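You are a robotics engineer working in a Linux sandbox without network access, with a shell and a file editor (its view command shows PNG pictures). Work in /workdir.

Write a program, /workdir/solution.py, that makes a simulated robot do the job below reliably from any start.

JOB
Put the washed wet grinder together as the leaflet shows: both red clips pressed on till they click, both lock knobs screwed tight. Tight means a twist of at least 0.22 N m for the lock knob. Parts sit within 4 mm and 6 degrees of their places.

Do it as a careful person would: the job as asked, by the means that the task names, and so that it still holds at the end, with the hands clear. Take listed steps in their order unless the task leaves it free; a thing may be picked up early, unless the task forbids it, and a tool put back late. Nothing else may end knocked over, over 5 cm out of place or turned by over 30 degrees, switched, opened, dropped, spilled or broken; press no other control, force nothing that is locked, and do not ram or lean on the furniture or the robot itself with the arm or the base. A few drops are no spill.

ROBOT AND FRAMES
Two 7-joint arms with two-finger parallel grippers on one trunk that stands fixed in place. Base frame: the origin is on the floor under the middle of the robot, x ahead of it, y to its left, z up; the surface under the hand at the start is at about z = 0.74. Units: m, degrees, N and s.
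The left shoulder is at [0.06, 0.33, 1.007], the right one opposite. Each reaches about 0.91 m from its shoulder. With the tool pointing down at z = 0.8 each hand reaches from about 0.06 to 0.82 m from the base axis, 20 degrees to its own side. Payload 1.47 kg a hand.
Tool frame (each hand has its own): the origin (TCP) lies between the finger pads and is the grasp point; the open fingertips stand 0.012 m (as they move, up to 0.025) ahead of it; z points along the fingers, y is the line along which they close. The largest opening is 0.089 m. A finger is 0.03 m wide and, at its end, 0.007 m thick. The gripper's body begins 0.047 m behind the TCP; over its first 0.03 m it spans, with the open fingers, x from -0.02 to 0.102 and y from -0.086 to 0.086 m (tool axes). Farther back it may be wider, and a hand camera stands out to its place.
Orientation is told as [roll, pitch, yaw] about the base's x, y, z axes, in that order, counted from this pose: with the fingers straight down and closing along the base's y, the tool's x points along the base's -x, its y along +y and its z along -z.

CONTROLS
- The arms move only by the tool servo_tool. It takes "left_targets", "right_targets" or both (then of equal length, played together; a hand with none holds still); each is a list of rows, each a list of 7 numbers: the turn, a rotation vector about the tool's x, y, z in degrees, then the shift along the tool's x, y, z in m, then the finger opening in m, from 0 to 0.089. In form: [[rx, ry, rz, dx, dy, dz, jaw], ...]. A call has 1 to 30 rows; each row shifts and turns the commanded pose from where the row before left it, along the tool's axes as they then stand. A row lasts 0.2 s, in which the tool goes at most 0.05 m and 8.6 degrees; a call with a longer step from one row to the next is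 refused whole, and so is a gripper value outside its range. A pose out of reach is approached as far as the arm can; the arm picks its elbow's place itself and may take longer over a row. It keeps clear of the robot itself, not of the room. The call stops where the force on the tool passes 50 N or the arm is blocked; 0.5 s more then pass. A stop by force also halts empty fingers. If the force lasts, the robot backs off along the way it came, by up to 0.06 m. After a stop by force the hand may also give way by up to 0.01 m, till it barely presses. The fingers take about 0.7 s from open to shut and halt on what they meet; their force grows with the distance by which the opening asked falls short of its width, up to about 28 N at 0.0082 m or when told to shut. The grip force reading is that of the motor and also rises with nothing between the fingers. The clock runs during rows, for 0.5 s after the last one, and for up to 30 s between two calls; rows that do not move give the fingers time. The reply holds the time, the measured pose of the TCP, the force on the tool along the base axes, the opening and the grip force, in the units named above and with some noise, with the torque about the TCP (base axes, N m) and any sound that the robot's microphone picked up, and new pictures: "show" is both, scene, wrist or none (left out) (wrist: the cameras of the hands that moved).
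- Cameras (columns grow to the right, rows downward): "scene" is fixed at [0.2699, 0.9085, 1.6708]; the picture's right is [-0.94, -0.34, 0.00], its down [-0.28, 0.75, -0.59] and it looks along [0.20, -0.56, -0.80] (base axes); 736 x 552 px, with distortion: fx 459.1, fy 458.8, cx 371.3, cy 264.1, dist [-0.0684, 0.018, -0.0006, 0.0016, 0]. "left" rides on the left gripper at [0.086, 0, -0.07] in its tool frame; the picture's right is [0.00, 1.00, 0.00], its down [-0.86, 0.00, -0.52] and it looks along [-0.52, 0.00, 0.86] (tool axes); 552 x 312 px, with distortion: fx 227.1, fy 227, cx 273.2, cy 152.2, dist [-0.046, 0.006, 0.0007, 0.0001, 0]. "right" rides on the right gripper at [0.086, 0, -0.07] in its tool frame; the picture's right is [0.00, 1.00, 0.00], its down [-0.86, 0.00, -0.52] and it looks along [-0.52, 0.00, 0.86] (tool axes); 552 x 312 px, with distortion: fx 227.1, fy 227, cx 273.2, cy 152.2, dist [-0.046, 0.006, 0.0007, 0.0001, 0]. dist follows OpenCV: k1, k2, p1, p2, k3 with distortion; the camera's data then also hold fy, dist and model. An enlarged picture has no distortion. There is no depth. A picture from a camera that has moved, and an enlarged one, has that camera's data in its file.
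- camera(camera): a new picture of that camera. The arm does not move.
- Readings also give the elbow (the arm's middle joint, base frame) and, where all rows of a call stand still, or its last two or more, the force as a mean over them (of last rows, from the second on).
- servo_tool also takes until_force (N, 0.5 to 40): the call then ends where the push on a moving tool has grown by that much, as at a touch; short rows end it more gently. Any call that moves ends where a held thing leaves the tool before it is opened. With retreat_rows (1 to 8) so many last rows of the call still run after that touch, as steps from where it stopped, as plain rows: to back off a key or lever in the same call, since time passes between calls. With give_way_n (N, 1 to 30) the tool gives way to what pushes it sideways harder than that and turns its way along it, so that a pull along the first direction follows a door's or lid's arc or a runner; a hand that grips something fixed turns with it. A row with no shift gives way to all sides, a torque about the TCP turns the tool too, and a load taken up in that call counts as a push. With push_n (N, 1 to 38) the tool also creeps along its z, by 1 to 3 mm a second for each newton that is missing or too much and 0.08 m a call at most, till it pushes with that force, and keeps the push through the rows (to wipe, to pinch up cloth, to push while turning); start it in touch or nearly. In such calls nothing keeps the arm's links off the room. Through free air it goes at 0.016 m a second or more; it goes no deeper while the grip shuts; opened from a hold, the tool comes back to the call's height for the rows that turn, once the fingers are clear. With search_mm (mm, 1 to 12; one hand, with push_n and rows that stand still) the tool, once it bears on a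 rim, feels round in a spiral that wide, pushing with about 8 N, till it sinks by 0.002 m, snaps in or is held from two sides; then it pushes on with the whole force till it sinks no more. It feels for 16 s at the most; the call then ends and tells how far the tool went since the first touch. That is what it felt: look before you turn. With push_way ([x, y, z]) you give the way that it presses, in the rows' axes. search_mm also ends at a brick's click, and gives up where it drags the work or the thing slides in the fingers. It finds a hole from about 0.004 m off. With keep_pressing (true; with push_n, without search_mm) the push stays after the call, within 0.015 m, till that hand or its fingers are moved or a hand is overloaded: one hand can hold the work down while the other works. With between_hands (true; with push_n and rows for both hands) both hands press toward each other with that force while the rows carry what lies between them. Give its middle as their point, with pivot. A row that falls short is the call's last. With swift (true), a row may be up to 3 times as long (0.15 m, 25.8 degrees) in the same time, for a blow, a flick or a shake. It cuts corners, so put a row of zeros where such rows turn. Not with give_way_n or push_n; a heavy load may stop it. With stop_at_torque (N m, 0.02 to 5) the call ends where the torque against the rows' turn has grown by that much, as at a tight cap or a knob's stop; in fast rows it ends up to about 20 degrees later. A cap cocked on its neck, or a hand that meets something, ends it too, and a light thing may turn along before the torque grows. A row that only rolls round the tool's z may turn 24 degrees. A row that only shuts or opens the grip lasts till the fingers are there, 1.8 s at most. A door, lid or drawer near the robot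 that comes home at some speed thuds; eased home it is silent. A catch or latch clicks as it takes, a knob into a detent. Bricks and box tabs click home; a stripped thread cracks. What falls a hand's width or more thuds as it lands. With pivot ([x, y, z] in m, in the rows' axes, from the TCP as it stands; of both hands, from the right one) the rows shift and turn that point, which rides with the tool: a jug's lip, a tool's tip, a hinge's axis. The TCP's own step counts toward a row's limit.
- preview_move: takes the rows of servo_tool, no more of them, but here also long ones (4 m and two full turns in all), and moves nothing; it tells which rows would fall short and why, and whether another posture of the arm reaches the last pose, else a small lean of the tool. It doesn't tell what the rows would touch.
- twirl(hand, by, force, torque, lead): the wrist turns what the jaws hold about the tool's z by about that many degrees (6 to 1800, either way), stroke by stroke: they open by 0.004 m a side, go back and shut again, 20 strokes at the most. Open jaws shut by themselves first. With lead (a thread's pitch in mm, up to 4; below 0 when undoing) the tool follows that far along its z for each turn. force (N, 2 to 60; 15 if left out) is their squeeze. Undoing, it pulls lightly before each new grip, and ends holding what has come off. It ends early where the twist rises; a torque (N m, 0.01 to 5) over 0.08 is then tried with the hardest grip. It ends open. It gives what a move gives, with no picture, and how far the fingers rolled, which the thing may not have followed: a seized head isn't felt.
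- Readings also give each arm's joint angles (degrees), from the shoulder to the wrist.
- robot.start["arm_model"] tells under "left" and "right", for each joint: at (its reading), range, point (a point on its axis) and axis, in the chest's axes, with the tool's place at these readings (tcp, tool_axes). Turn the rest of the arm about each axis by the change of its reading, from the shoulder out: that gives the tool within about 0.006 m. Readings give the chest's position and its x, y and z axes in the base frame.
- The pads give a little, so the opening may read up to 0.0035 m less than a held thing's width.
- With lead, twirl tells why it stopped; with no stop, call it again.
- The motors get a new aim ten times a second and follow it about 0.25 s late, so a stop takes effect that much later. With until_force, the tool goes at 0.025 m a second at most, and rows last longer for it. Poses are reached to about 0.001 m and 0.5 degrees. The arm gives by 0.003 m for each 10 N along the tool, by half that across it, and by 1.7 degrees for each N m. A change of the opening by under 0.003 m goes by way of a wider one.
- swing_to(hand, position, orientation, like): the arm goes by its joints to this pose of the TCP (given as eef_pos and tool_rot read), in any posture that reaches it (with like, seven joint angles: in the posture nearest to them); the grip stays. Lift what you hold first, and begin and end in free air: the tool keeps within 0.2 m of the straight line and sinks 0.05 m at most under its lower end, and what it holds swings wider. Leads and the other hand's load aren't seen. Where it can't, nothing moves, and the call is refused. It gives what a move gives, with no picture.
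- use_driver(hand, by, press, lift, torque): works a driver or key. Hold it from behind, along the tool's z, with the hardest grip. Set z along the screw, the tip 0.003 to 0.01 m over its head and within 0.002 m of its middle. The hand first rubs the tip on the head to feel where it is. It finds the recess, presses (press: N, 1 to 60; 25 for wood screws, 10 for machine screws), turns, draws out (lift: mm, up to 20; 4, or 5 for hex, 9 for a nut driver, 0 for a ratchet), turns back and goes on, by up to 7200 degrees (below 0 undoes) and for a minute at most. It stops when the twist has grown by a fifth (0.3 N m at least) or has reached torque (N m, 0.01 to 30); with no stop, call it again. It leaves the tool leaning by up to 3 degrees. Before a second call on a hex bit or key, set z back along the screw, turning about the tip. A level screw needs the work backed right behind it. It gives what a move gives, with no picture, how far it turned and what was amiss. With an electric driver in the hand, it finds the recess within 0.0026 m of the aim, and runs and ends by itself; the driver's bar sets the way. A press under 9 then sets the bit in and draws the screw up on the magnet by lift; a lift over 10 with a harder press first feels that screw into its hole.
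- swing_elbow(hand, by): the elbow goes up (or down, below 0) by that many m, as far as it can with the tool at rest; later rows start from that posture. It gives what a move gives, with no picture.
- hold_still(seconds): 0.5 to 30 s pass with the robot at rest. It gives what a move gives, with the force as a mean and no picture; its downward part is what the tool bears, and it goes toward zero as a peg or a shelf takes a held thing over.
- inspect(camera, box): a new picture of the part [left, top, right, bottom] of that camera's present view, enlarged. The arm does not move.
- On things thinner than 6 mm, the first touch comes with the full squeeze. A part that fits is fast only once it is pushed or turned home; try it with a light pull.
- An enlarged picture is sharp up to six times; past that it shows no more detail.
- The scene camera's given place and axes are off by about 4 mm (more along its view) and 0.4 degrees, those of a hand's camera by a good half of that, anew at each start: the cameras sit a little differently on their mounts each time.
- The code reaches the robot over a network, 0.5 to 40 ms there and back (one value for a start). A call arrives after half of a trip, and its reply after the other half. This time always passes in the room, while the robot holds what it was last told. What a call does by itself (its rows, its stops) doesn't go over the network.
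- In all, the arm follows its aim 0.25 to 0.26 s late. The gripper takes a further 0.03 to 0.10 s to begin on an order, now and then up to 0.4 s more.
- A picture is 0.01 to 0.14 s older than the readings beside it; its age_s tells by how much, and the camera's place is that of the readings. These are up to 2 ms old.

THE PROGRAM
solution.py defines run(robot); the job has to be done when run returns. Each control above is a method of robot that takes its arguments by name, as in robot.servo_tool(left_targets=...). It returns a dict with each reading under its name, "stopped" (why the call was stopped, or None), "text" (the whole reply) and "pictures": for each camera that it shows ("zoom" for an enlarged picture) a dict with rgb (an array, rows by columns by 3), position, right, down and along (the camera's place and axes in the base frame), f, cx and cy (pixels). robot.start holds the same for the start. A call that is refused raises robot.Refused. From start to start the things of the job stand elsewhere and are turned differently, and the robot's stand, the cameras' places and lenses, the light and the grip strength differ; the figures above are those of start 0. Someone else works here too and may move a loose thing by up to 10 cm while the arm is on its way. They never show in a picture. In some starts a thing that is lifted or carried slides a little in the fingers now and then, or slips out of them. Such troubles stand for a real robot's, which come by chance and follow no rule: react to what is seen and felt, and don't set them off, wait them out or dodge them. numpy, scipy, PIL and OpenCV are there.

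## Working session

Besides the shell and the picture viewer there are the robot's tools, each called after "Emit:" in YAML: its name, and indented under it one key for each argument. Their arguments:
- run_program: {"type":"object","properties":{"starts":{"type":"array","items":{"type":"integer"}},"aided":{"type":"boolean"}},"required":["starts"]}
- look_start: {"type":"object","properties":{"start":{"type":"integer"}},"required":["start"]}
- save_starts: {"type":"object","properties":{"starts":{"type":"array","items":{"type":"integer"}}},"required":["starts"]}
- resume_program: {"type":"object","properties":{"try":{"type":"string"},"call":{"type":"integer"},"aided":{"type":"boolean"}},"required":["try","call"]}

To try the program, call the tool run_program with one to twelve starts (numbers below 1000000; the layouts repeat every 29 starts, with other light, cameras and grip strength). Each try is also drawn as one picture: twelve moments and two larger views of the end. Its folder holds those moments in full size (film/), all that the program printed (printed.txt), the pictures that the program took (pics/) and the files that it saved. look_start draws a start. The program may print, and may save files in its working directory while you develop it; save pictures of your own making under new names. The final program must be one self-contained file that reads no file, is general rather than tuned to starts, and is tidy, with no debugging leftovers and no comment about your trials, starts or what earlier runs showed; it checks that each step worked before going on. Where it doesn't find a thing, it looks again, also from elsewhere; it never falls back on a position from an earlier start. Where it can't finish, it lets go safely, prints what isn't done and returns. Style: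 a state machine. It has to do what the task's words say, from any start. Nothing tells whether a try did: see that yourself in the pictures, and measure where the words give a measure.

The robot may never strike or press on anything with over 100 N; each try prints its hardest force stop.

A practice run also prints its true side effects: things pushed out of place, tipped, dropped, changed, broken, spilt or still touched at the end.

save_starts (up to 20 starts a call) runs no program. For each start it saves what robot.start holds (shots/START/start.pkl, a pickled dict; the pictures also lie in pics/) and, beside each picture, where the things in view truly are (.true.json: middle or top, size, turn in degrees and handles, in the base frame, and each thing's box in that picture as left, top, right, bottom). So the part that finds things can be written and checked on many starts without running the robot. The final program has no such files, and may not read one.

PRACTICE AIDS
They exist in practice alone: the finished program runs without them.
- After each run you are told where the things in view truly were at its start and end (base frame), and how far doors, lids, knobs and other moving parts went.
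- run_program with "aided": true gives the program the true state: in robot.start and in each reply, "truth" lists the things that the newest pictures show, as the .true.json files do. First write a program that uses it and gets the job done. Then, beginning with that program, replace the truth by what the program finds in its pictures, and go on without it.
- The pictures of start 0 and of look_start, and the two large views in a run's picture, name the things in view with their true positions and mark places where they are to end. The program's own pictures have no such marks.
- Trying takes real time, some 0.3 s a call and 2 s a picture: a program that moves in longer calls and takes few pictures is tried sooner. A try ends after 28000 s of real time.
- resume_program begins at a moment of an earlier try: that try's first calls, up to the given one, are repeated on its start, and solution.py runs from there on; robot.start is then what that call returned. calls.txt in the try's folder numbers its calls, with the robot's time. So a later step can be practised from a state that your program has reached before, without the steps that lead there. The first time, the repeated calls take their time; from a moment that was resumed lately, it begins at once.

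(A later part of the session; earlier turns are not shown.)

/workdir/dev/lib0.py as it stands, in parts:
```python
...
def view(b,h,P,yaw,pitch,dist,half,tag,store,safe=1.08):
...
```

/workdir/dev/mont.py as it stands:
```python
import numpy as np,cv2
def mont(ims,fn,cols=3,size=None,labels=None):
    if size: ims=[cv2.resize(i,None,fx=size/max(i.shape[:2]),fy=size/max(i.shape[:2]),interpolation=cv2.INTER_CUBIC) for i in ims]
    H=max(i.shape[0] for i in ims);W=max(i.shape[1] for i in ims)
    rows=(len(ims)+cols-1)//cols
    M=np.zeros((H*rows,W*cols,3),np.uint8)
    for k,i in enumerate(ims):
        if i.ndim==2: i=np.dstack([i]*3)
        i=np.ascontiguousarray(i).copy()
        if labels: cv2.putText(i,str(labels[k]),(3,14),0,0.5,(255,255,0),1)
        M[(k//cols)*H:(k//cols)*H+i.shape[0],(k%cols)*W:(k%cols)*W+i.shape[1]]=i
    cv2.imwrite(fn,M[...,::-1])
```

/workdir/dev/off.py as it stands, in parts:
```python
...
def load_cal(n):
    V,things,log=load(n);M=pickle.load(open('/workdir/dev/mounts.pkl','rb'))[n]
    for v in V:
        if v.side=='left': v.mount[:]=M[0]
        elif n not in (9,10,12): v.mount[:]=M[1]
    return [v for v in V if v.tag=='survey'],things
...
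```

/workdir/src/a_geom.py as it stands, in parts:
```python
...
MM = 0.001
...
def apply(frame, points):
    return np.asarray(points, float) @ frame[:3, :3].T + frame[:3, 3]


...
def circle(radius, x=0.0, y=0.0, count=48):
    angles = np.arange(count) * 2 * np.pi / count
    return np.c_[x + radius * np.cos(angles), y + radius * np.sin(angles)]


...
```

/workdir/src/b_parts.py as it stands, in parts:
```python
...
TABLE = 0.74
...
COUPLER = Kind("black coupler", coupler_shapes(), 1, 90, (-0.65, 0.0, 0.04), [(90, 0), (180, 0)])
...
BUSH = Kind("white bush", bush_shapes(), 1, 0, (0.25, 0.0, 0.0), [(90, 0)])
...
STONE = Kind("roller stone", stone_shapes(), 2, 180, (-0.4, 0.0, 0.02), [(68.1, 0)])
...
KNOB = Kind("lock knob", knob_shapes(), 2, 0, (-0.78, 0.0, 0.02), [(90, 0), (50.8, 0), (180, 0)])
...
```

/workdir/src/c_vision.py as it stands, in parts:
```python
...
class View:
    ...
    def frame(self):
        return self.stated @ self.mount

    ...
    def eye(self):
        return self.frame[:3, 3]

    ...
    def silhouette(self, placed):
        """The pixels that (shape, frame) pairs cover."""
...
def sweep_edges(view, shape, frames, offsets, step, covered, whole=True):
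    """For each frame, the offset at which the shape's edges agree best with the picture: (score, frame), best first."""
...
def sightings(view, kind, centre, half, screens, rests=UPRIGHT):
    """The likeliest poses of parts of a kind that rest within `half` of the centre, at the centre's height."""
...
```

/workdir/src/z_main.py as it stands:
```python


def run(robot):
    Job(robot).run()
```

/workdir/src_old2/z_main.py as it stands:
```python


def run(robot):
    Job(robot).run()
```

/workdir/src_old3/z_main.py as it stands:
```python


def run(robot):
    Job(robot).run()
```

```bash
cd /workdir; export OMP_NUM_THREADS=1 OPENBLAS_NUM_THREADS=1; cat > /tmp/ph.py <<'E'
exec(open('/workdir/dev/off.py').read())
def runs_on(view,kind,frame,screens):
    covered=view.silhouette(screens+view.screens)
    ring=np.c_[circle(2.2*kind.radius,count=120),np.zeros(120)]
    return sweep_edges(view,kind.look,[frame],ring,1.5*MM,covered)[0][0]
for n in map(int,sys.argv[1:]):
    V,things=load_cal(n);V=[v for v in V if any(v.lens)];ph=[];tr=[]
    for v in V[::2]:
        along=v.frame[:3,2];c=v.eye+along*(TABLE-v.eye[2])/along[2]
        for kind in (COUPLER,KNOB,STONE,BUSH):
            screens=[(t.kind.bulk,t.frame) for t in things if t.kind is not kind]
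            for g in sightings(v,kind,c,0.42,screens,kind.rests)[:kind.count+2]:
                if g.score>0.25:
                    m=apply(g.frame,kind.middle);true=min(np.linalg.norm((t.middle-m)[:2]) for t in things if t.kind is kind)<0.025
                    (tr if true else ph).append(f"{kind.name[-4:]} {g.score:.2f}/{runs_on(v,kind,g.frame,screens):.2f}"+('' if true else f'@{m[0]:.2f},{m[1]:.2f}'))
    print(n,'TRUE',' '.join(tr));print(n,'PHANTOM',' '.join(ph),flush=True)
E
(timeout 200 python3 /tmp/ph.py 2 8 > /tmp/p1.out 2>&1 &) ; timeout 200 python3 /tmp/ph.py 3 14; sleep 3; cat /tmp/p1.out
```

```text
3 TRUE knob 0.82/0.07 knob 0.79/0.09 tone 0.47/0.09 tone 0.38/0.04 bush 0.59/0.14 bush 0.58/0.13 bush 0.58/0.13 pler 0.86/0.11 knob 0.89/0.10 tone 0.32/0.04 bush 0.83/0.11 bush 0.64/0.09
3 PHANTOM pler 0.49/0.15@0.23,-0.15 knob 0.70/0.07@0.35,-0.00 knob 0.63/0.14@0.38,0.04 tone 0.36/0.19@0.23,-0.16 tone 0.35/0.16@0.43,-0.21 pler 0.44/0.15@0.23,0.08 pler 0.34/0.25@0.33,0.44 knob 0.62/0.15@0.35,0.01 knob 0.55/0.10@0.38,0.05 tone 0.36/0.06@0.22,0.09 tone 0.33/0.08@0.36,-0.25 bush 0.43/0.29@0.21,0.13 bush 0.42/0.21@0.56,0.58 pler 0.45/0.27@0.91,0.92 pler 0.32/0.03@0.46,0.70 pler 0.28/0.04@0.52,0.51 knob 0.46/0.07@0.46,0.70 knob 0.41/0.31@0.89,0.91 knob 0.41/0.42@0.88,0.91 knob 0.35/0.07@0.38,0.13 tone 0.30/0.07@0.45,0.70 tone 0.27/0.13@0.65,0.33
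14 TRUE knob 0.81/0.09 knob 0.79/0.04 tone 0.38/0.23 bush 0.70/0.10 bush 0.70/0.10 pler 0.81/0.31 knob 0.73/0.10 tone 0.58/0.12 bush 0.84/0.09 bush 0.84/0.09 bush 0.69/0.08
14 PHANTOM pler 0.48/0.10@0.57,-0.19 pler 0.41/0.29@0.25,-0.13 pler 0.39/0.03@0.44,-0.23 knob 0.68/0.14@0.43,0.18 knob 0.65/0.17@0.39,0.01 tone 0.45/0.13@0.23,-0.16 tone 0.31/0.13@0.44,-0.23 tone 0.30/0.16@0.45,0.16 bush 0.35/0.15@0.38,-0.01 pler 0.35/0.09@0.57,-0.17 pler 0.26/0.13@0.45,0.41 knob 0.68/0.11@0.43,0.19 knob 0.45/0.05@0.42,0.13 knob 0.36/0.18@0.42,0.23 tone 0.61/0.08@0.42,0.24 tone 0.36/0.18@0.23,0.11 tone 0.26/0.11@0.47,0.41 bush 0.46/0.46@0.33,0.34 pler 0.64/0.25@0.90,0.86 pler 0.44/0.03@0.45,0.68 pler 0.27/0.02@0.70,0.68 knob 0.50/0.10@0.70,0.67 knob 0.44/0.23@0.91,0.86 knob 0.44/0.23@0.91,0.86 knob 0.43/0.18@0.46,0.68 tone 0.35/0.07@0.91,0.86 bush 0.40/0.53@0.93,0.90 bush 0.29/0.24@0.69,0.68
2 TRUE knob 0.79/0.10 knob 0.77/0.07 tone 0.54/0.10 tone 0.44/0.09 bush 0.60/0.06 bush 0.60/0.06 pler 0.85/0.14 knob 0.86/0.10 knob 0.79/0.07 tone 0.70/0.13 bush 0.78/0.07 bush 0.78/0.07
2 PHANTOM pler 0.35/0.14@0.67,-0.11 pler 0.35/0.14@0.67,-0.11 pler 0.35/0.14@0.67,-0.11 knob 0.56/0.12@0.36,0.02 knob 0.55/0.12@0.36,0.02 tone 0.32/0.11@0.67,-0.14 bush 0.44/0.04@0.35,0.01 pler 0.30/0.12@0.22,0.08 knob 0.47/0.12@0.29,0.11 knob 0.42/0.18@0.33,0.30 tone 0.29/0.12@0.38,0.03 tone 0.26/0.15@0.46,0.32 bush 0.44/0.34@0.21,0.13 pler 0.53/0.22@0.86,0.87 knob 0.46/0.39@0.84,0.86 knob 0.37/0.04@0.67,0.64 knob 0.37/0.05@0.68,0.64
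8 TRUE knob 0.74/0.05 knob 0.63/0.09 tone 0.48/0.17 bush 0.74/0.14 bush 0.74/0.13 pler 0.85/0.21 knob 0.81/0.07 knob 0.81/0.11 knob 0.80/0.06 knob 0.79/0.09 tone 0.41/0.07 bush 0.84/0.14 bush 0.76/0.13
8 PHANTOM pler 0.41/0.05@0.46,-0.17 pler 0.36/0.16@0.23,-0.15 pler 0.27/0.07@0.49,-0.09 knob 0.50/0.16@0.45,0.06 knob 0.38/0.21@0.40,0.11 tone 0.54/0.18@0.40,0.16 tone 0.44/0.15@0.23,-0.15 bush 0.42/0.16@0.40,0.10 pler 0.47/0.11@0.39,-0.23 pler 0.44/0.33@0.22,0.08 tone 0.40/0.16@0.23,0.11 bush 0.42/0.32@0.21,0.13 bush 0.37/0.20@0.40,0.11 pler 0.54/0.15@0.92,0.96 pler 0.36/0.02@0.62,0.76 pler 0.32/0.10@0.54,0.51 knob 0.64/0.16@0.41,0.13 knob 0.64/0.16@0.41,0.13 knob 0.38/0.08@0.61,0.75 knob 0.35/0.09@0.41,0.79 tone 0.32/0.03@0.62,0.76 tone 0.25/0.05@0.56,0.49 bush 0.37/0.47@0.93,1.00
```

```bash
cd /workdir; ls; wc -l src/*; cat dev/build.py; cat dev/hook.py; cat dev/sub.py
```

```text
dev
pics
runs
shots
solution.py
src
src_old1
src_old2
src_old3
src_old4
src_old5
src_old6
start0
   194 src/a_geom.py
   255 src/b_parts.py
   363 src/c_vision.py
   304 src/d_arm.py
   512 src/e_bench.py
    30 src/f_steps.py
   289 src/g_eyes.py
   425 src/h_job.py
     4 src/z_main.py
  2376 total
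"""build.py [--aided] [--resume RUN IDX] [--stop EXPR] [--extra FILE]"""
import sys,glob,pickle,base64,zlib,os
a=sys.argv[1:]
src=''.join(open(f).read() for f in sorted(glob.glob('/workdir/src/[a-y]_*.py')))
if '--final' in a:
    open('/workdir/solution.py','w').write(src+open('/workdir/src/z_main.py').read());sys.exit()
lay={}
if '--aided' in a:
    if not os.path.exists('/workdir/dev/layouts.pkl'):
        exec(open('/workdir/dev/off.py').read())
        pickle.dump({n:[(t.kind.name,t.frame.round(4).tolist()) for t in load(n)[1]] for n in range(15)},open('/workdir/dev/layouts.pkl','wb'))
    lay=pickle.load(open('/workdir/dev/layouts.pkl','rb'))
res=''
if '--resume' in a:
    run,idx=a[a.index('--resume')+1:][:2]
    ST,V=pickle.load(open(glob.glob(f'/workdir/runs/{run}/z.pkl')[0],'rb'));S=ST['list'][int(idx)]
    res=base64.b64encode(zlib.compress(pickle.dumps((ST['start'],S)))).decode();print('resume at call',S['n'],S['state'])
stop='lambda job,name:'+a[a.index('--stop')+1] if '--stop' in a else 'None'
extra=open(a[a.index('--extra')+1]).read() if '--extra' in a else ''
open('/workdir/solution.py','w').write(src+open('/workdir/dev/hook.py').read()+f'\nLAYOUTS={lay!r}\nRESUME={res!r}\nSTOP={stop}\n'+extra)


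# ======================================================= DEV HOOK
import pickle, time, base64, zlib, traceback
KINDS={k.name:k for k in (BASE,LEAFLET,COUPLER,DRUM,BUSH,CRADLE,STONE,CLIP,WIPER,LID,ARM,KNOB,PEDESTAL)}
LOG=open('log.txt','w');N=[0];VIEWS=[];TRUTH=[];STATES={}
def log(*a): print(*a,file=LOG,flush=True)
def f3(v,k=1000): return '['+' '.join(f'{x*k:.1f}' for x in v)+']'
def fp(F): return f3(F[:3,3]-[0,0,TABLE])+' h%.1f l%.1f'%(heading(F),lean(F))
def fd(F): return f3(F[:3,3])+f3(np.degrees(rotation_vector(F)),1)
def truth_frame(t):
    off={'grinder base':(0.045,0),'green wiper':(0.005,0.012),'lock arm':(0.0875,0),'leaflet':(0,0.0965)}.get(t['name'],(0,0))
    return shift(*t['centre'][:2],t['foot_top_z'][0])@turn('z',t['yaw'])@shift(-off[0],-off[1])
_call=Rig.call
def call(self,control,**a):
    N[0]+=1
    r=_call(self,control,**a)
    if r.get('truth'): TRUTH[:]=r['truth']+[t for t in TRUTH if not any(u['name']==t['name'] and np.linalg.norm(np.subtract(u['centre'],t['centre']))<(0.02 if KINDS.get(t['name'],BASE).count>1 else 9) for u in r['truth'])]
    side=a.get('hand') or ('left' if 'left_targets' in a else 'right' if 'right_targets' in a else None)
    if side:
        h=self.left if side=='left' else self.right
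        opt={k:v for k,v in a.items() if not k.endswith('targets') and k!='hand'}
        n=len(a.get(side+'_targets',[]))
        snd=[l for l in r['text'].split('\n') if not l.startswith(('left_','right_','clock','chest')) and 'joints allow a turn' not in l]
        log(f"  {N[0]} t{r.get('clock',0):.0f} {control[:5]} {side[0]} n{n} {opt or ''} p{f3(h.tool[:3,3]-[0,0,TABLE])} F{f3(h.force,1)} T{f3(h.reading('wrist_torque'),100)} w{h.width*1000:.1f} g{h.reading('gripper_force'):.0f} Q{f3(h.reading('joint angles'),1)} {' | '.join(snd)[:400]}")
    return r
Rig.call=call
_as_view=Hand.as_view
def as_view(self,pic):
    v=_as_view(self,pic)
    if N[0]:
        VIEWS.append(dict(n=N[0],side=self.side,pic={**{k:pic[k] for k in pic if k!='rgb'},'rgb':cv2.imencode('.png',pic['rgb'])[1]},mount=self.mount.copy(),width=self.width,truth=list(TRUTH)))
    return v
Hand.as_view=as_view
def snapshot(job,state):
    b=job.bench;mv=job.move;ix=lambda t:b.things.index(t) if t in b.things else None;sx=lambda s:None if s is None else SEATS.index(s)
    return dict(n=N[0],state=state.__name__,things=[(t.kind.name,dict(frame=t.frame,score=t.score,in_hand=t.in_hand,upset=t.upset,seat=sx(t.seat)),ix(t.support)) for t in b.things],places=b.places,
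        hands=[dict(mount=h.mount.copy(),command=h.command,bias=h.bias,jaw=h.jaw,calibrated=h.calibrated,load=ix(h.load)) for h in job.rig.hands],
        seat=sx(job.seat),upright=job.eyes.all_upright,
        job={k:v for k,v in job.__dict__.items() if k not in('rig','bench','eyes','planner','move','seat','views')},sounds=list(job.rig.sounds),failed=[(h.side,f) for h,f in job.planner.failed],
        move=mv and dict(cost=mv.cost,hand=mv.hand.side,thing=ix(mv.thing),kind=mv.thing.kind.name,frame=mv.thing.frame,grip=mv.grip.__dict__,opening=mv.opening,target=mv.target,origin=mv.origin),
        reply={k:v for k,v in job.rig.reply.items() if k not in('pictures','truth','arm_model')})
def restore(job,S):
    b=job.bench;b.things=[]
    for name,d,_ in S['things']:
        t=Thing(KINDS[name],None);t.__dict__.update(d);b.things.append(t)
        if t.seat is not None: t.seat=SEATS[t.seat]
    for t,(_,_,i) in zip(b.things,S['things']): t.support=None if i is None else b.things[i]
    b.places=S['places'];H={'left':job.rig.left,'right':job.rig.right}
    for h,d in zip(job.rig.hands,S['hands']):
        h.mount[:]=d['mount'];h.bias=d['bias'];h.command=d['command'];h.jaw=d['jaw'];h.calibrated=d['calibrated'];h.load=None if d['load'] is None else b.things[d['load']]
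    job.rig.sounds=S['sounds'];job.planner.failed=[(H[s],f) for s,f in S['failed']]
    m=S['move']
    if 'upright' in S:
        job.__dict__.update(S['job']);job.seat=None if S['seat'] is None else SEATS[S['seat']];job.eyes.all_upright=S['upright']
    else:
        for t in b.things:
            if t.support: t.seat=min((s for s in SEATS if s.kind is t.kind),key=lambda s:distance(t.support.frame@s.frame,t.frame))
        if m: m={**m,'grip':dict(frame=m['grip'],width=m['handle']['width'],depth=KINDS[m['kind']].high[2]-m['handle']['lowest'],cost=0)}
    if m:
        job.move=Move(m['cost'],H[m['hand']],Thing(KINDS[m['kind']],m['frame']) if m['thing'] is None else b.things[m['thing']],Grip(**m['grip']),m['opening'],m['target']);job.move.origin=m['origin']
    job.rig.reply={**job.rig.reply,**S['reply']};N[0]=S['n']
    return getattr(job,S['state'])
def wrap_log(cls,name,after):
    if not hasattr(cls,name): return
    f=getattr(cls,name)
    def g(self,*a,**k):
        t0=time.process_time();r=f(self,*a,**k)
        try: log(f' {name} {time.process_time()-t0:.1f}s',after(self,r,*a))
        except Exception as e: log(' logfail',name,e)
        return r
    setattr(cls,name,g)
def vs_truth(thing):
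    T=[t for t in TRUTH if t['name']==thing.kind.name]
    if not T: return ''
    t=min(T,key=lambda t:np.linalg.norm(t['centre']-thing.middle))
    return f"true {fp(truth_frame(t))} tilt{t['tilt']}"
RATE=[];LASTIN={}
_quality=Match.quality
def quality(self,*a):
    q=_quality(self,*a);RATE.append(q);return q
Match.quality=quality
def R2(n=12):
    r=np.round(RATE[-n:],2);RATE.clear();return r
def things_log(b):
    return ''.join(f"\n    {t.kind.name} {t.score:.2f} {fp(t.frame)} {vs_truth(t)}" for t in b.things if t.kind is not PEDESTAL and not t.support)+f" missing {[k.name for k in b.missing()]}"
wrap_log(Eyes,'calibrate',lambda e,r,h:f"{h.calibrated} {R2()} mount {fd(h.mount)} base {fp(e.bench.one(BASE).frame)} {vs_truth(e.bench.one(BASE))}")
wrap_log(Eyes,'refit',lambda e,r:things_log(e.bench))
wrap_log(Eyes,'scan',lambda e,r,h,v:(R2(),[k.name for k in e.bench.missing()])[1])
wrap_log(Eyes,'refine_leaflet',lambda e,r,v:(R2(),[f'{fp(t.frame)} {vs_truth(t)}' for t in e.bench.all(LEAFLET)])[1])
wrap_log(Eyes,'tell_rest',lambda e,r,t,v:(R2(),f'{t.kind.name} views {len(v)} {t.score:.2f} {fp(t.frame)} z{f3(t.frame[:3,2],1)} up{f3(t.frame[2,:3],1)} {vs_truth(t)}')[1])
wrap_log(Eyes,'sight_closely',lambda e,r,h,k,f,s,*a:(R2(),r and f"{k.name} {r.score:.2f} q{r.quality:.2f} m{r.misfit:.1f} s{r.share:.2f} {fp(r.frame)} {vs_truth(Thing(k,r.frame))}")[1])
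def _grip(e,r,h,t,g):
    LASTIN[0]=t.in_hand;return f"{fp(t.frame)} {vs_truth(t)}"
wrap_log(Eyes,'measure_grip',_grip)
def _slide(e,r,h):
    t=h.load;old=h.tool@LASTIN.get(0,t.in_hand);new=h.tool@t.in_hand;LASTIN[0]=t.in_hand
    return f"{R2(7)} slide {fd(inverse(old)@new)} at {fp(new)} {vs_truth(Thing(t.kind,new))}"
wrap_log(Eyes,'measure_slide',_slide)
wrap_log(Eyes,'measure_support',lambda e,r,h,s,v:f"{R2(4)} {fp(r)} {vs_truth(s)}")
wrap_log(Eyes,'measure_fitted',lambda e,r,h,t:f"{R2(1)} {r is not None and fp(r)} {vs_truth(t)}")
wrap_log(Eyes,'find_again',lambda e,r,t,g,v:f'{R2(6)} {t.kind.name} {fp(t.frame)} views {len(v)}')
def aided_survey(job):
    b=job.bench
    b.things+=[Thing(KINDS[n],np.array(F)) for n,F in LAYOUTS[min(LAYOUTS,key=lambda k:layout_gap(job,k))]]
    return job.calibrate
def layout_gap(job,k):
    return sum(min([np.linalg.norm(np.array(F)[:2,3]-truth_frame(t)[:2,3]) for n,F in LAYOUTS[k] if n==t['name']]+[1]) for t in job.rig.robot.start['truth'] if t['name'] in KINDS)
def run(robot):
    if RESUME:
        start,S=pickle.loads(zlib.decompress(base64.b64decode(RESUME)))
        class Proxy:
            def __getattr__(s,k): return start if k=='start' else getattr(robot,k)
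        job=Job(Proxy());state=restore(job,S)
    else:
        start={**robot.start,'pictures':{s:{**robot.start['pictures'][s],'rgb':np.zeros(robot.start['pictures'][s]['rgb'].shape,np.uint8)} for s in('left','right','scene')}}
        job=Job(robot);state=job.survey
    STATES['start']=start;t00=time.time()
    def logged(state):
        def inner():
            try: return state()
            except Setback as e: log('!! SETBACK',e);raise
            except Exception: log('!! ERROR',traceback.format_exc());raise
        inner.__name__=state.__name__;return inner
    try:
        while state:
            name=state.__name__;STATES.setdefault('list',[]).append(snapshot(job,state))
            if STOP and STOP(job,name): break
            t0=time.process_time();log(f'== {name} #{len(STATES["list"])-1} n{N[0]} real {time.time()-t00:.0f} cpu {t0:.0f}')
            state=aided_survey(job) if name=='survey' and LAYOUTS else job.attempt(logged(state))
            mv=job.move
            if name=='choose' and mv: log(f" PLAN {time.process_time()-t0:.0f}s {mv.thing.kind.name} {mv.hand.side} cost {mv.cost:.1f} pitch {180-lean(mv.origin@mv.grip.frame):.0f} {'RELAY' if job.seat is None else ''} from {fp(mv.thing.frame)} to {fp(mv.target)}")
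            if name in('insert','ease','click','screw') and mv and mv.hand.load: log(f" shortfall {job.shortfall*1000:.1f}")
            if name=='release': log(f" left at {fp(mv.thing.frame)} off {fd(inverse(mv.target)@mv.thing.frame)}")
            if name=='search': log(things_log(job.bench))
    except Exception:
        log(traceback.format_exc());print(traceback.format_exc()[-600:])
    print('open seats',len(job.open_seats),'calls',N[0],'real',round(time.time()-t00),'cpu',round(time.process_time()))
    pickle.dump((STATES,VIEWS),open('z.pkl','wb'))
A,B,C,D,E,F,G,H=[__import__('glob').glob(f'/workdir/src/{k}_*.py')[0] for k in 'abcdefgh']
def sub(p,a,b):
    s=open(p).read();assert s.count(a)==1,(p,a,s.count(a));open(p,'w').write(s.replace(a,b))
def cut(p,a,b,new):
    s=open(p).read();i=s.index(a);k=s.index(b,i) if b else len(s);open(p,'w').write(s[:i]+new+s[k:])
```

```bash
cd /workdir; cat src/a_geom.py src/b_parts.py
```

```text
import contextlib
import functools
import itertools
import math

import cv2
import numpy as np
from scipy.spatial.transform import Rotation

MM = 0.001
UP = np.array([0.0, 0.0, 1.0])
TOOL_DOWN = np.diag([-1.0, 1.0, -1.0])


# ---------------------------------------------------------------- poses (4 x 4 matrices)

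def pose(position=(0, 0, 0), axes=None):
    out = np.eye(4)
    out[:3, 3] = position
    if axes is not None:
        out[:3, :3] = axes
    return out


def shift(x=0.0, y=0.0, z=0.0):
    return pose((x, y, z))


def turn(axis, degrees):
    c, s = math.cos(math.radians(degrees)), math.sin(math.radians(degrees))
    i, j = {"x": (1, 2), "y": (2, 0), "z": (0, 1)}[axis]
    out = np.eye(4)
    out[i, i], out[i, j], out[j, i], out[j, j] = c, -s, s, c
    return out


def inverse(frame):
    return pose(-frame[:3, :3].T @ frame[:3, 3], frame[:3, :3].T)


def apply(frame, points):
    return np.asarray(points, float) @ frame[:3, :3].T + frame[:3, 3]


def rotation(vector):
    return cv2.Rodrigues(np.asarray(vector, float))[0]


def rotation_vector(axes):
    return Rotation.from_matrix(axes[:3, :3]).as_rotvec()


def angle_between(a, b):
    return math.degrees(math.acos(np.clip((np.trace(a[:3, :3].T @ b[:3, :3]) - 1) / 2, -1, 1)))


def distance(a, b):
    return float(np.linalg.norm(a[:3, 3] - b[:3, 3]))


def heading(frame):
    return math.degrees(math.atan2(frame[1, 0], frame[0, 0]))


def lean(frame):
    return math.degrees(math.acos(np.clip(frame[2, 2], -1, 1)))


def wrap(degrees, period=360.0):
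    return (degrees + period / 2) % period - period / 2


def unit(vectors):
    return vectors / np.maximum(np.linalg.norm(vectors, axis=-1, keepdims=True), 1e-12)


def raised(frame, height):
    return shift(z=height) @ frame


def between(a, b, share):
    swing = rotation(share * rotation_vector(inverse(a) @ b))
    return pose(a[:3, 3] + share * (b[:3, 3] - a[:3, 3]), a[:3, :3] @ swing)


def cross(a, b):
    return a[..., [1, 2, 0]] * b[..., [2, 0, 1]] - a[..., [2, 0, 1]] * b[..., [1, 2, 0]]


def tool_pose(position, yaw=0.0, pitch=0.0, roll=0.0):
    return shift(*position) @ turn("z", yaw) @ turn("y", pitch) @ turn("x", roll) @ pose(axes=TOOL_DOWN)


# ---------------------------------------------------------------- shapes (built in mm, kept in m)

def circle(radius, x=0.0, y=0.0, count=48):
    angles = np.arange(count) * 2 * np.pi / count
    return np.c_[x + radius * np.cos(angles), y + radius * np.sin(angles)]


def rectangle(x0, x1, y0, y1, corner=0.0):
    (x0, x1), (y0, y1) = sorted((x0, x1)), sorted((y0, y1))
    corners = [(x1 - corner, y1 - corner), (x0 + corner, y1 - corner),
               (x0 + corner, y0 + corner), (x1 - corner, y0 + corner)]
    if not corner:
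        return np.array(corners, float)
    arcs = np.radians(np.arange(4)[:, None] * 90 + np.linspace(0, 90, 6))
    return np.concatenate([np.c_[x + corner * np.cos(a), y + corner * np.sin(a)] for (x, y), a in zip(corners, arcs)])


class Shape:
    """Convex solids, and samples of their edges: point, tangent, and the normals of the two faces."""

    def __init__(self, spacing):
        self.spacing = spacing * MM
        self.solids = []
        self.corners = []
        self.point, self.tangent, self.first, self.second = (np.zeros((0, 3)) for _ in range(4))
        self.sharp = np.zeros(0, bool)
        self.contrast = np.zeros(0)

    def add_edges(self, starts, ends, first, second):
        lengths = np.linalg.norm(ends - starts, axis=1)
        counts = np.maximum(1, np.round(lengths / self.spacing)).astype(int)
        edge = np.repeat(np.arange(len(starts)), counts)
        share = np.concatenate([(np.arange(n) + 0.5) / n for n in counts])[:, None]
        self.point = np.r_[self.point, starts[edge] + share * (ends - starts)[edge]]
        self.tangent = np.r_[self.tangent, unit(ends - starts)[edge]]
        self.first, self.second = np.r_[self.first, first[edge]], np.r_[self.second, second[edge]]
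        self.sharp = np.r_[self.sharp, ((first * second).sum(1) < 0.8)[edge]]
        self.contrast = np.r_[self.contrast, np.zeros(len(edge))]

    def loft(self, layers, frame=np.eye(4), edges=True):
        """A convex solid through (outline, height) layers, from the bottom up."""
        rings = [apply(frame, np.c_[outline, np.full(len(outline), z)] * MM) for outline, z in layers]
        cap = np.tile(frame[:3, 2], (len(rings[0]), 1))
        bands = [unit(np.cross(np.roll(a, -1, 0) - a, b - a)) for a, b in zip(rings, rings[1:])]
        normals = np.concatenate(bands + [-cap[:1], cap[:1]])
        anchors = np.concatenate(rings[:-1] + [rings[0][:1], rings[-1][:1]])
        self.solids.append((normals, (normals * anchors).sum(1)))
        self.corners.append(np.concatenate(rings))
        if edges:
            for ring, below, above in zip(rings, [-cap] + bands, bands + [cap]):
                self.add_edges(ring, np.roll(ring, -1, 0), below, above)
            for a, b, band in zip(rings, rings[1:], bands):
                self.add_edges(a, b, np.roll(band, 1, 0), band)
        return self

    def prism(self, outline, z0, z1, **options):
        return self.loft([(outline, z0), (outline, z1)], **options)

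    def box(self, x0, x1, y0, y1, z0, z1, **options):
        return self.prism(rectangle(x0, x1, y0, y1), z0, z1, **options)

    def mark(self, outline, z, contrast=0, facing=1.0):
        """A line on a flat face (a hole's rim, or paint); contrast is 1 where it is brighter outside."""
        ring = np.c_[outline, np.full(len(outline), z)] * MM
        normal = np.tile(UP * facing, (len(ring), 1))
        known = len(self.sharp)
        self.add_edges(ring, np.roll(ring, -1, 0), normal, normal)
        self.sharp[known:] = True
        self.contrast[known:] = contrast * facing
        return self

    def hides(self, points, eye, gap=0.4 * MM):
        """Which points lie in or behind a solid as seen from the eye (all in the shape's frame)."""
        rays = eye - points
        lengths = np.linalg.norm(rays, axis=1)
        rays = rays / lengths[:, None]
        hidden = np.zeros(len(points), bool)
        for normals, offsets in self.solids:
            room = offsets - 0.05 * MM - points @ normals.T
            slope = rays @ normals.T
            slope[np.abs(slope) < 1e-9] = 1e-9
            crossing = room / slope
            enter = np.where(slope < 0, crossing, gap).max(1)
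            leave = np.where(slope > 0, crossing, np.inf).min(1)
            hidden |= (np.maximum(enter, gap) < leave) & (enter < lengths)
        return hidden

    def holds(self, points, margin=0.0):
        """For each point, in how many solids (grown by the margin) it lies."""
        return sum(((points @ normals.T - offsets).max(1) < margin).astype(int) for normals, offsets in self.solids)

    def seen_edges(self, eye):
        """The samples that are a visible outline or crease from the eye, or a mark that isn't seen too obliquely."""
        rays = unit(eye - self.point)
        first, second = (self.first * rays).sum(1), (self.second * rays).sum(1)
        least = 0.25 * (self.first == self.second).all(1)
        index = np.flatnonzero((first * second < 0) | ((first > least) & self.sharp))
        index = index[~self.hides(self.point[index], eye)]
        if len(self.solids) > 1:
            index = index[self.holds(self.point[index], 0.05 * MM) < 2]
        return index


# ---------------------------------------------------------------- the parts (mm, origin under the middle)

TABLE = 0.74
STUD_X, STUD_Y, STUD_TOP, TOWER_TOP = 172.0, 33.0, 248.0, 222.0
DRUM_FOOT = 53.0, 15.0
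STONE_AXIS = shift(z=28 * MM) @ turn("y", 90)
WIPER_BLADE = shift(-1 * MM, 6 * MM) @ turn("z", -34)


def at(x, y, z):
    return shift(x * MM, y * MM, z * MM)


def disc(radius, x=0.0, y=0.0):
    """A coarse outline round a circle, for clearance tests."""
    return circle(radius / math.cos(math.pi / 16), x, y, 16)


def square(half, x=0.0, y=0.0):
    return rectangle(x - half, x + half, y - half, y + half)


def rounded_block(x0, x1, half_width, z0, z1, radius):
    layers = [(rectangle(x0, x1, -half_width, half_width, radius + 0.5), z0)]
    for angle in np.radians([0, 30, 60, 90]):
        inset = radius * (1 - math.cos(angle))
        outline = rectangle(x0 + inset, x1 - inset, inset - half_width, half_width - inset, radius + 0.5 - inset)
        layers.append((outline, z1 - radius * (1 - math.sin(angle))))
    return layers


def base_shapes():
    look = Shape(7).loft(rounded_block(-117, 209, 109, 66, 84, 4.8))
    look.loft(rounded_block(135.5, 207.5, 59.8, 84, TOWER_TOP, 7.5))
    look.mark(circle(102.2, count=96), 84.6, -1).mark(circle(104.95, count=96), 84.6, 1)
    look.spacing = 1.5 * MM
    look.loft([(square(7.05), 84), (square(7.05), 95.7), (square(5.5), 98)])
    bulk = Shape(8).box(-119, 213, -112, 112, 0, 84).box(135, 208, -60, 60, 84, TOWER_TOP).box(-7, 7, -7, 7, 84, 98)
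    for y in (-STUD_Y, STUD_Y):
        stud, tip = circle(4, STUD_X, y, 16), circle(3, STUD_X, y, 16)
        look.loft([(stud, TOWER_TOP), (stud, STUD_TOP - 1.5), (tip, STUD_TOP)])
        bulk.prism(square(4, STUD_X, y), TOWER_TOP, STUD_TOP)
    return look, bulk


def leaflet_shapes():
    look = Shape(10).box(-210, 210, 0, 0.5, 0, 297, frame=shift(z=5 * MM) @ turn("x", -29.5))
    return look, Shape(10).loft([(rectangle(-216, 216, -8, 200), 0), (rectangle(-216, 216, 130, 165), 272)])


def coupler_shapes():
    look = Shape(2).loft([(circle(28), 0), (circle(28), 11.7), (circle(25), 16)])
    return look.mark(square(7.4), 16, 1).mark(square(7.4), 0, facing=-1), Shape(6).prism(disc(28), 0, 16)


def drum_shapes():
    look, bulk = Shape(7), Shape(10)
    look.mark(circle(99, count=96), 110, 1).mark(circle(102, count=96), 110, -1)
    look.spacing = 2 * MM
    look.loft([(circle(6, count=16), 27), (circle(6, count=16), 63), (circle(2.9, count=16), 69)])
    for angle in range(0, 360, 15):
        bulk.box(99.3, 102, -13.5, 13.5, DRUM_FOOT[1], 110, frame=turn("z", angle))
    bulk.loft([(disc(DRUM_FOOT[0]), 0), (disc(100), DRUM_FOOT[1]), (disc(100), 27)])
    return look, bulk.prism(square(6), 27, 69)


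def tipped(frame, angle):
    """The pose of the drum when it is rolled toward its +x, first over the edge of its foot, then of its wall."""
    radius, height = DRUM_FOOT
    knee = math.degrees(math.atan2(height, 102 - radius))
    for edge, share in ((at(radius, 0, 0), min(angle, knee)), (at(102, 0, height), max(0, angle - knee))):
        frame = frame @ edge @ turn("y", share) @ inverse(edge)
    return frame


def bush_shapes():
    return Shape(1.5).prism(circle(11), 0, 12).mark(circle(6.55), 12, 1), Shape(6).prism(disc(11), 0, 12)


def cradle_shapes():
    look, bulk = Shape(3), Shape(8)
    for side in (-1, 1):
        look.box(-85, 85, side * 27, side * 32.4, 0, 7.4).box(side * 73.5, side * 85, -27, 27, 0, 7.4)
        look.box(-7.9, 7.9, side * 12.8, side * 68, 0, 7.4)
        peg = square(3.45, 0, side * 60)
        look.loft([(peg, 7.4), (peg, 31.8), (square(2.3, 0, side * 60), 34.3)])
        look.box(side * 82, side * 85, -4.5, 4.5, 7.4, 61.3).box(side * 73.5, side * 82, -4.5, 4.5, 7.4, 16)
        look.box(side * 9, side * 24.5, -4.6, 4.6, 5.5, 16)
        for x0, x1, z0, z1 in ((73.5, 85, 7.4, 61.3), (7, 24.5, 5.5, 39.8)):
            for y in (-1, 1):
                cheek, mouth = (rectangle(side * x0, side * x1, y * inner, y * 10.45) for inner in (4.6, 7))
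                look.loft([(cheek, z0), (cheek, z1 - 4.4), (mouth, z1)])
        bulk.box(side * 73.5, side * 85, -10.5, 10.5, 0, 61.5).prism(square(4, 0, side * 60), 0, 34.5)
    look.prism(circle(13.5, count=24), 5.5, 39.8).prism(circle(10, count=24), 39.8, 101.5)
    look.spacing = 1.5 * MM
    tang = rectangle(-9, 9, -4, 4)
    look.loft([(tang, 101.5), (tang, 115), (rectangle(-7.2, 7.2, -2.1, 2.1), 118)])
    bulk.box(-85, 85, -32.5, 32.5, 0, 7.5).box(-8, 8, -68, 68, 0, 7.5).box(-24.5, 24.5, -13.5, 13.5, 0, 40)
    return look, bulk.prism(disc(10), 40, 118)


def stone_shapes():
    look = Shape(2).loft([(circle(26.4), -23), (circle(28), -21.4), (circle(28), 21.4), (circle(26.4), 23)], STONE_AXIS)
    for z0, z1 in ((-32, -23), (23, 32)):
        look.prism(circle(4, count=12), z0, z1, frame=STONE_AXIS)
    return look, Shape(8).prism(disc(28), -23, 23, frame=STONE_AXIS).prism(square(4), -32, 32, frame=STONE_AXIS)


def clip_shapes():
    look = Shape(1.2).box(-8.35, 8.35, -13.4, 13.4, 0, 17.5).mark(rectangle(-5.95, 5.95, -10.9, 10.9), 0, facing=-1)
    return look, Shape(6).box(-8.5, 8.5, -13.5, 13.5, 0, 18)


def wiper_shapes():
    look, bulk = (Shape(spacing).box(-8.8, 8.8, -7.9, 7.9, 0, 44).box(-1.7, 1.7, 0, 29.3, 0, 34, frame=WIPER_BLADE)
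                  for spacing in (1.5, 6))
    return look.mark(square(3.9), 0, facing=-1), bulk


def lid_shapes():
    look = Shape(7).mark(circle(104, count=96), 9.8).prism(circle(19.5), 9.8, 24).mark(circle(12), 24, 1)
    return look, Shape(10).prism(disc(104), 0, 10).prism(disc(20), 10, 24)


def arm_shapes():
    look = Shape(4).prism(rectangle(-21.6, 160, -19.9, 19.9, 8), 0, 13).prism(rectangle(148.2, 197.8, -53.6, 53.6, 10), 0, 13)
    look.spacing = 1.5 * MM
    look.mark(rectangle(-9.85, 9.85, -4.9, 4.9), 13, 1)
    for y in (-STUD_Y, STUD_Y):
        look.mark(circle(4.7, STUD_X, y, 20), 13, 1)
    return look, Shape(8).box(-22, 150, -20, 20, 0, 13).box(148, 198, -54, 54, 0, 13)


def knob_shapes():
    look = Shape(2).loft([(circle(15.7), 7), (circle(15.7), 21), (circle(15), 22)]).prism(circle(10), 0, 7)
    return look.mark(circle(4, count=16), 0, facing=-1), Shape(6).prism(disc(16.5), 0, 22)


def pedestal_shapes():
    shape = Shape(20).prism(disc(70), 0, 330)
    return shape, shape


class Kind:
    """A sort of part: `look` is its shape for the cameras, `bulk` for clearance; it repeats every `period` degrees.

    `tint` is its colour against the worktop: log ratios of brightness, red to green and blue to green.
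    `falls` are the ways (tilt, roll) in which it may come to lie if it is dropped."""

    def __init__(self, name, shapes, count, period, tint, falls=()):
        self.name, self.count, self.period, self.tint = name, count, period, np.array(tint)
        self.look, self.bulk = shapes
        corners = np.concatenate(self.bulk.corners)
        self.low, self.high = corners.min(0), corners.max(0)
        self.middle = (self.low + self.high) / 2
        self.radius = float(np.linalg.norm((corners - self.middle)[:, :2], axis=1).max())
        self.box = np.array(list(itertools.product(*zip(self.low, self.high))))
        self.rests = [np.eye(4)] + [self.resting(tilt, roll) for tilt, roll in falls]

    def resting(self, tilt, roll):
        """Its pose on a surface when it is rolled about its own z, then tilted about y."""
        frame = turn("y", tilt) @ turn("z", roll)
        return raised(frame, -apply(frame, np.concatenate(self.look.corners))[:, 2].min())


BASE = Kind("grinder base", base_shapes(), 1, 360, (0.5, 0.0, 0.0))
LEAFLET = Kind("leaflet", leaflet_shapes(), 1, 360, (0.2, 0.0, 0.0))
COUPLER = Kind("black coupler", coupler_shapes(), 1, 90, (-0.65, 0.0, 0.04), [(90, 0), (180, 0)])
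DRUM = Kind("grinder drum", drum_shapes(), 1, 0, (-0.65, 0.0, 0.0))
BUSH = Kind("white bush", bush_shapes(), 1, 0, (0.25, 0.0, 0.0), [(90, 0)])
CRADLE = Kind("roller cradle", cradle_shapes(), 1, 180, (-0.45, -0.38, 0.45))
STONE = Kind("roller stone", stone_shapes(), 2, 180, (-0.4, 0.0, 0.02), [(68.1, 0)])
CLIP = Kind("red clip", clip_shapes(), 2, 180, (-0.4, 0.92, 0.0), [(90, 0), (90, 90), (180, 0)])
WIPER = Kind("green wiper", wiper_shapes(), 2, 360, (-0.55, -0.45, -0.27),
             [(90, 90), (90, 180), (90, -135.7), (90, 12.1), (180, 0)])
LID = Kind("drum lid", lid_shapes(), 1, 0, (-0.2, 0.0, 0.0))
ARM = Kind("lock arm", arm_shapes(), 1, 360, (0.45, 0.0, -0.03))
KNOB = Kind("lock knob", knob_shapes(), 2, 0, (-0.78, 0.0, 0.02), [(90, 0), (50.8, 0), (180, 0)])
PEDESTAL = Kind("arm pedestal", pedestal_shapes(), 2, 0, (0.5, 0.0, 0.0))
LARGE = (BASE, DRUM, LID, ARM)
SMALL = (CRADLE, WIPER, CLIP, COUPLER, KNOB, STONE, BUSH)


SEEN, CLEAR, SURE = 0.3, 0.37, 0.5


class Thing:
    """A thing in the room: `score` tells how surely it was seen; a fitted part has a `seat` on its `support`.

    It is `upset` if it may have been disturbed since it was last looked at from all sides."""

    def __init__(self, kind, frame, score=1.0):
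        self.kind, self.frame, self.score, self.upset = kind, frame, score, False
        self.sighting = self.support = self.seat = self.in_hand = None

    @property
    def middle(self):
        return apply(self.frame, self.kind.middle)

    @property
    def top(self):
        return float(apply(self.frame, self.kind.box)[:, 2].max())

    def gap(self, points, cap):
        """The least distance from any of the points to this thing, if under `cap`."""
        local = apply(inverse(self.frame), points)
        local = local[((local > self.kind.low - cap) & (local < self.kind.high + cap)).all(1)]
        if not len(local):
            return cap
        return min(cap, *(float((local @ normals.T - offsets).max(1).min()) for normals, offsets in self.kind.bulk.solids))


# ---------------------------------------------------------------- the hand (tool frame)

def tip_reach(opening):
    """How far the fingertips stand ahead of the TCP; the linkage swings them forward as it shuts."""
    return math.sqrt(0.055 ** 2 - (0.0355 - (0.089 - opening) / 2) ** 2) - 0.030


def finger_shape(opening, grow=0.0):
    half, tip = opening / 2 / MM, tip_reach(opening) / MM
    knuckle_y = half + np.interp(opening, [0.02, 0.06, 0.089], [52, 47, 41.5])
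    knuckle_z = tip - np.interp(opening, [0, 0.02, 0.06, 0.089], [61, 68, 77, 80])
    shape = Shape(5)
    for side in (-1, 1):
        shape.box(-15 - grow, 15 + grow, side * (half - grow), side * (half + 7 + grow), tip - 38, tip + grow)
        shape.box(-8 - grow, 8 + grow, side * (half + 7), side * (half + 14 + grow), tip - 40, tip - 9 + grow)
        shape.loft([(rectangle(-13, 13, side * (half + 3), side * knuckle_y), knuckle_z - 6),
                    (rectangle(-13, 13, side * (half + 3), side * knuckle_y), knuckle_z + 4),
                    (rectangle(-14, 14, side * (half + 3), side * (half + 19)), tip - 39)])
    return shape


def palm_points():
    shape = Shape(7)
    for z0, z1 in ((-75, -47), (-103, -75), (-131, -103), (-160, -131)):
        shape.loft([(rectangle(np.interp(z, [-160, -47], [-38, -20]), np.interp(z, [-160, -47], [38, 29]), -52, 52), z)
                    for z in (z0, z1)])
    shape.box(-57, -32, -13, 13, -120, -82)
    camera = shift(92 * MM, 0, -83 * MM) @ turn("y", -31)
    shape.box(-13, 13, -13, 13, -13, 13, frame=camera).box(-72, -13, -5, 5, -5, 5, frame=camera)
    return shape.point


PALM = palm_points()


@functools.lru_cache(maxsize=None)
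def hand_points(millimetres):
    """Points on the fingertips, and on the rest of the hand, at that opening."""
    points = finger_shape(millimetres * MM).point
    low = points[:, 2] > tip_reach(millimetres * MM) - 0.0385
    return points[low], np.r_[points[~low], PALM]
```

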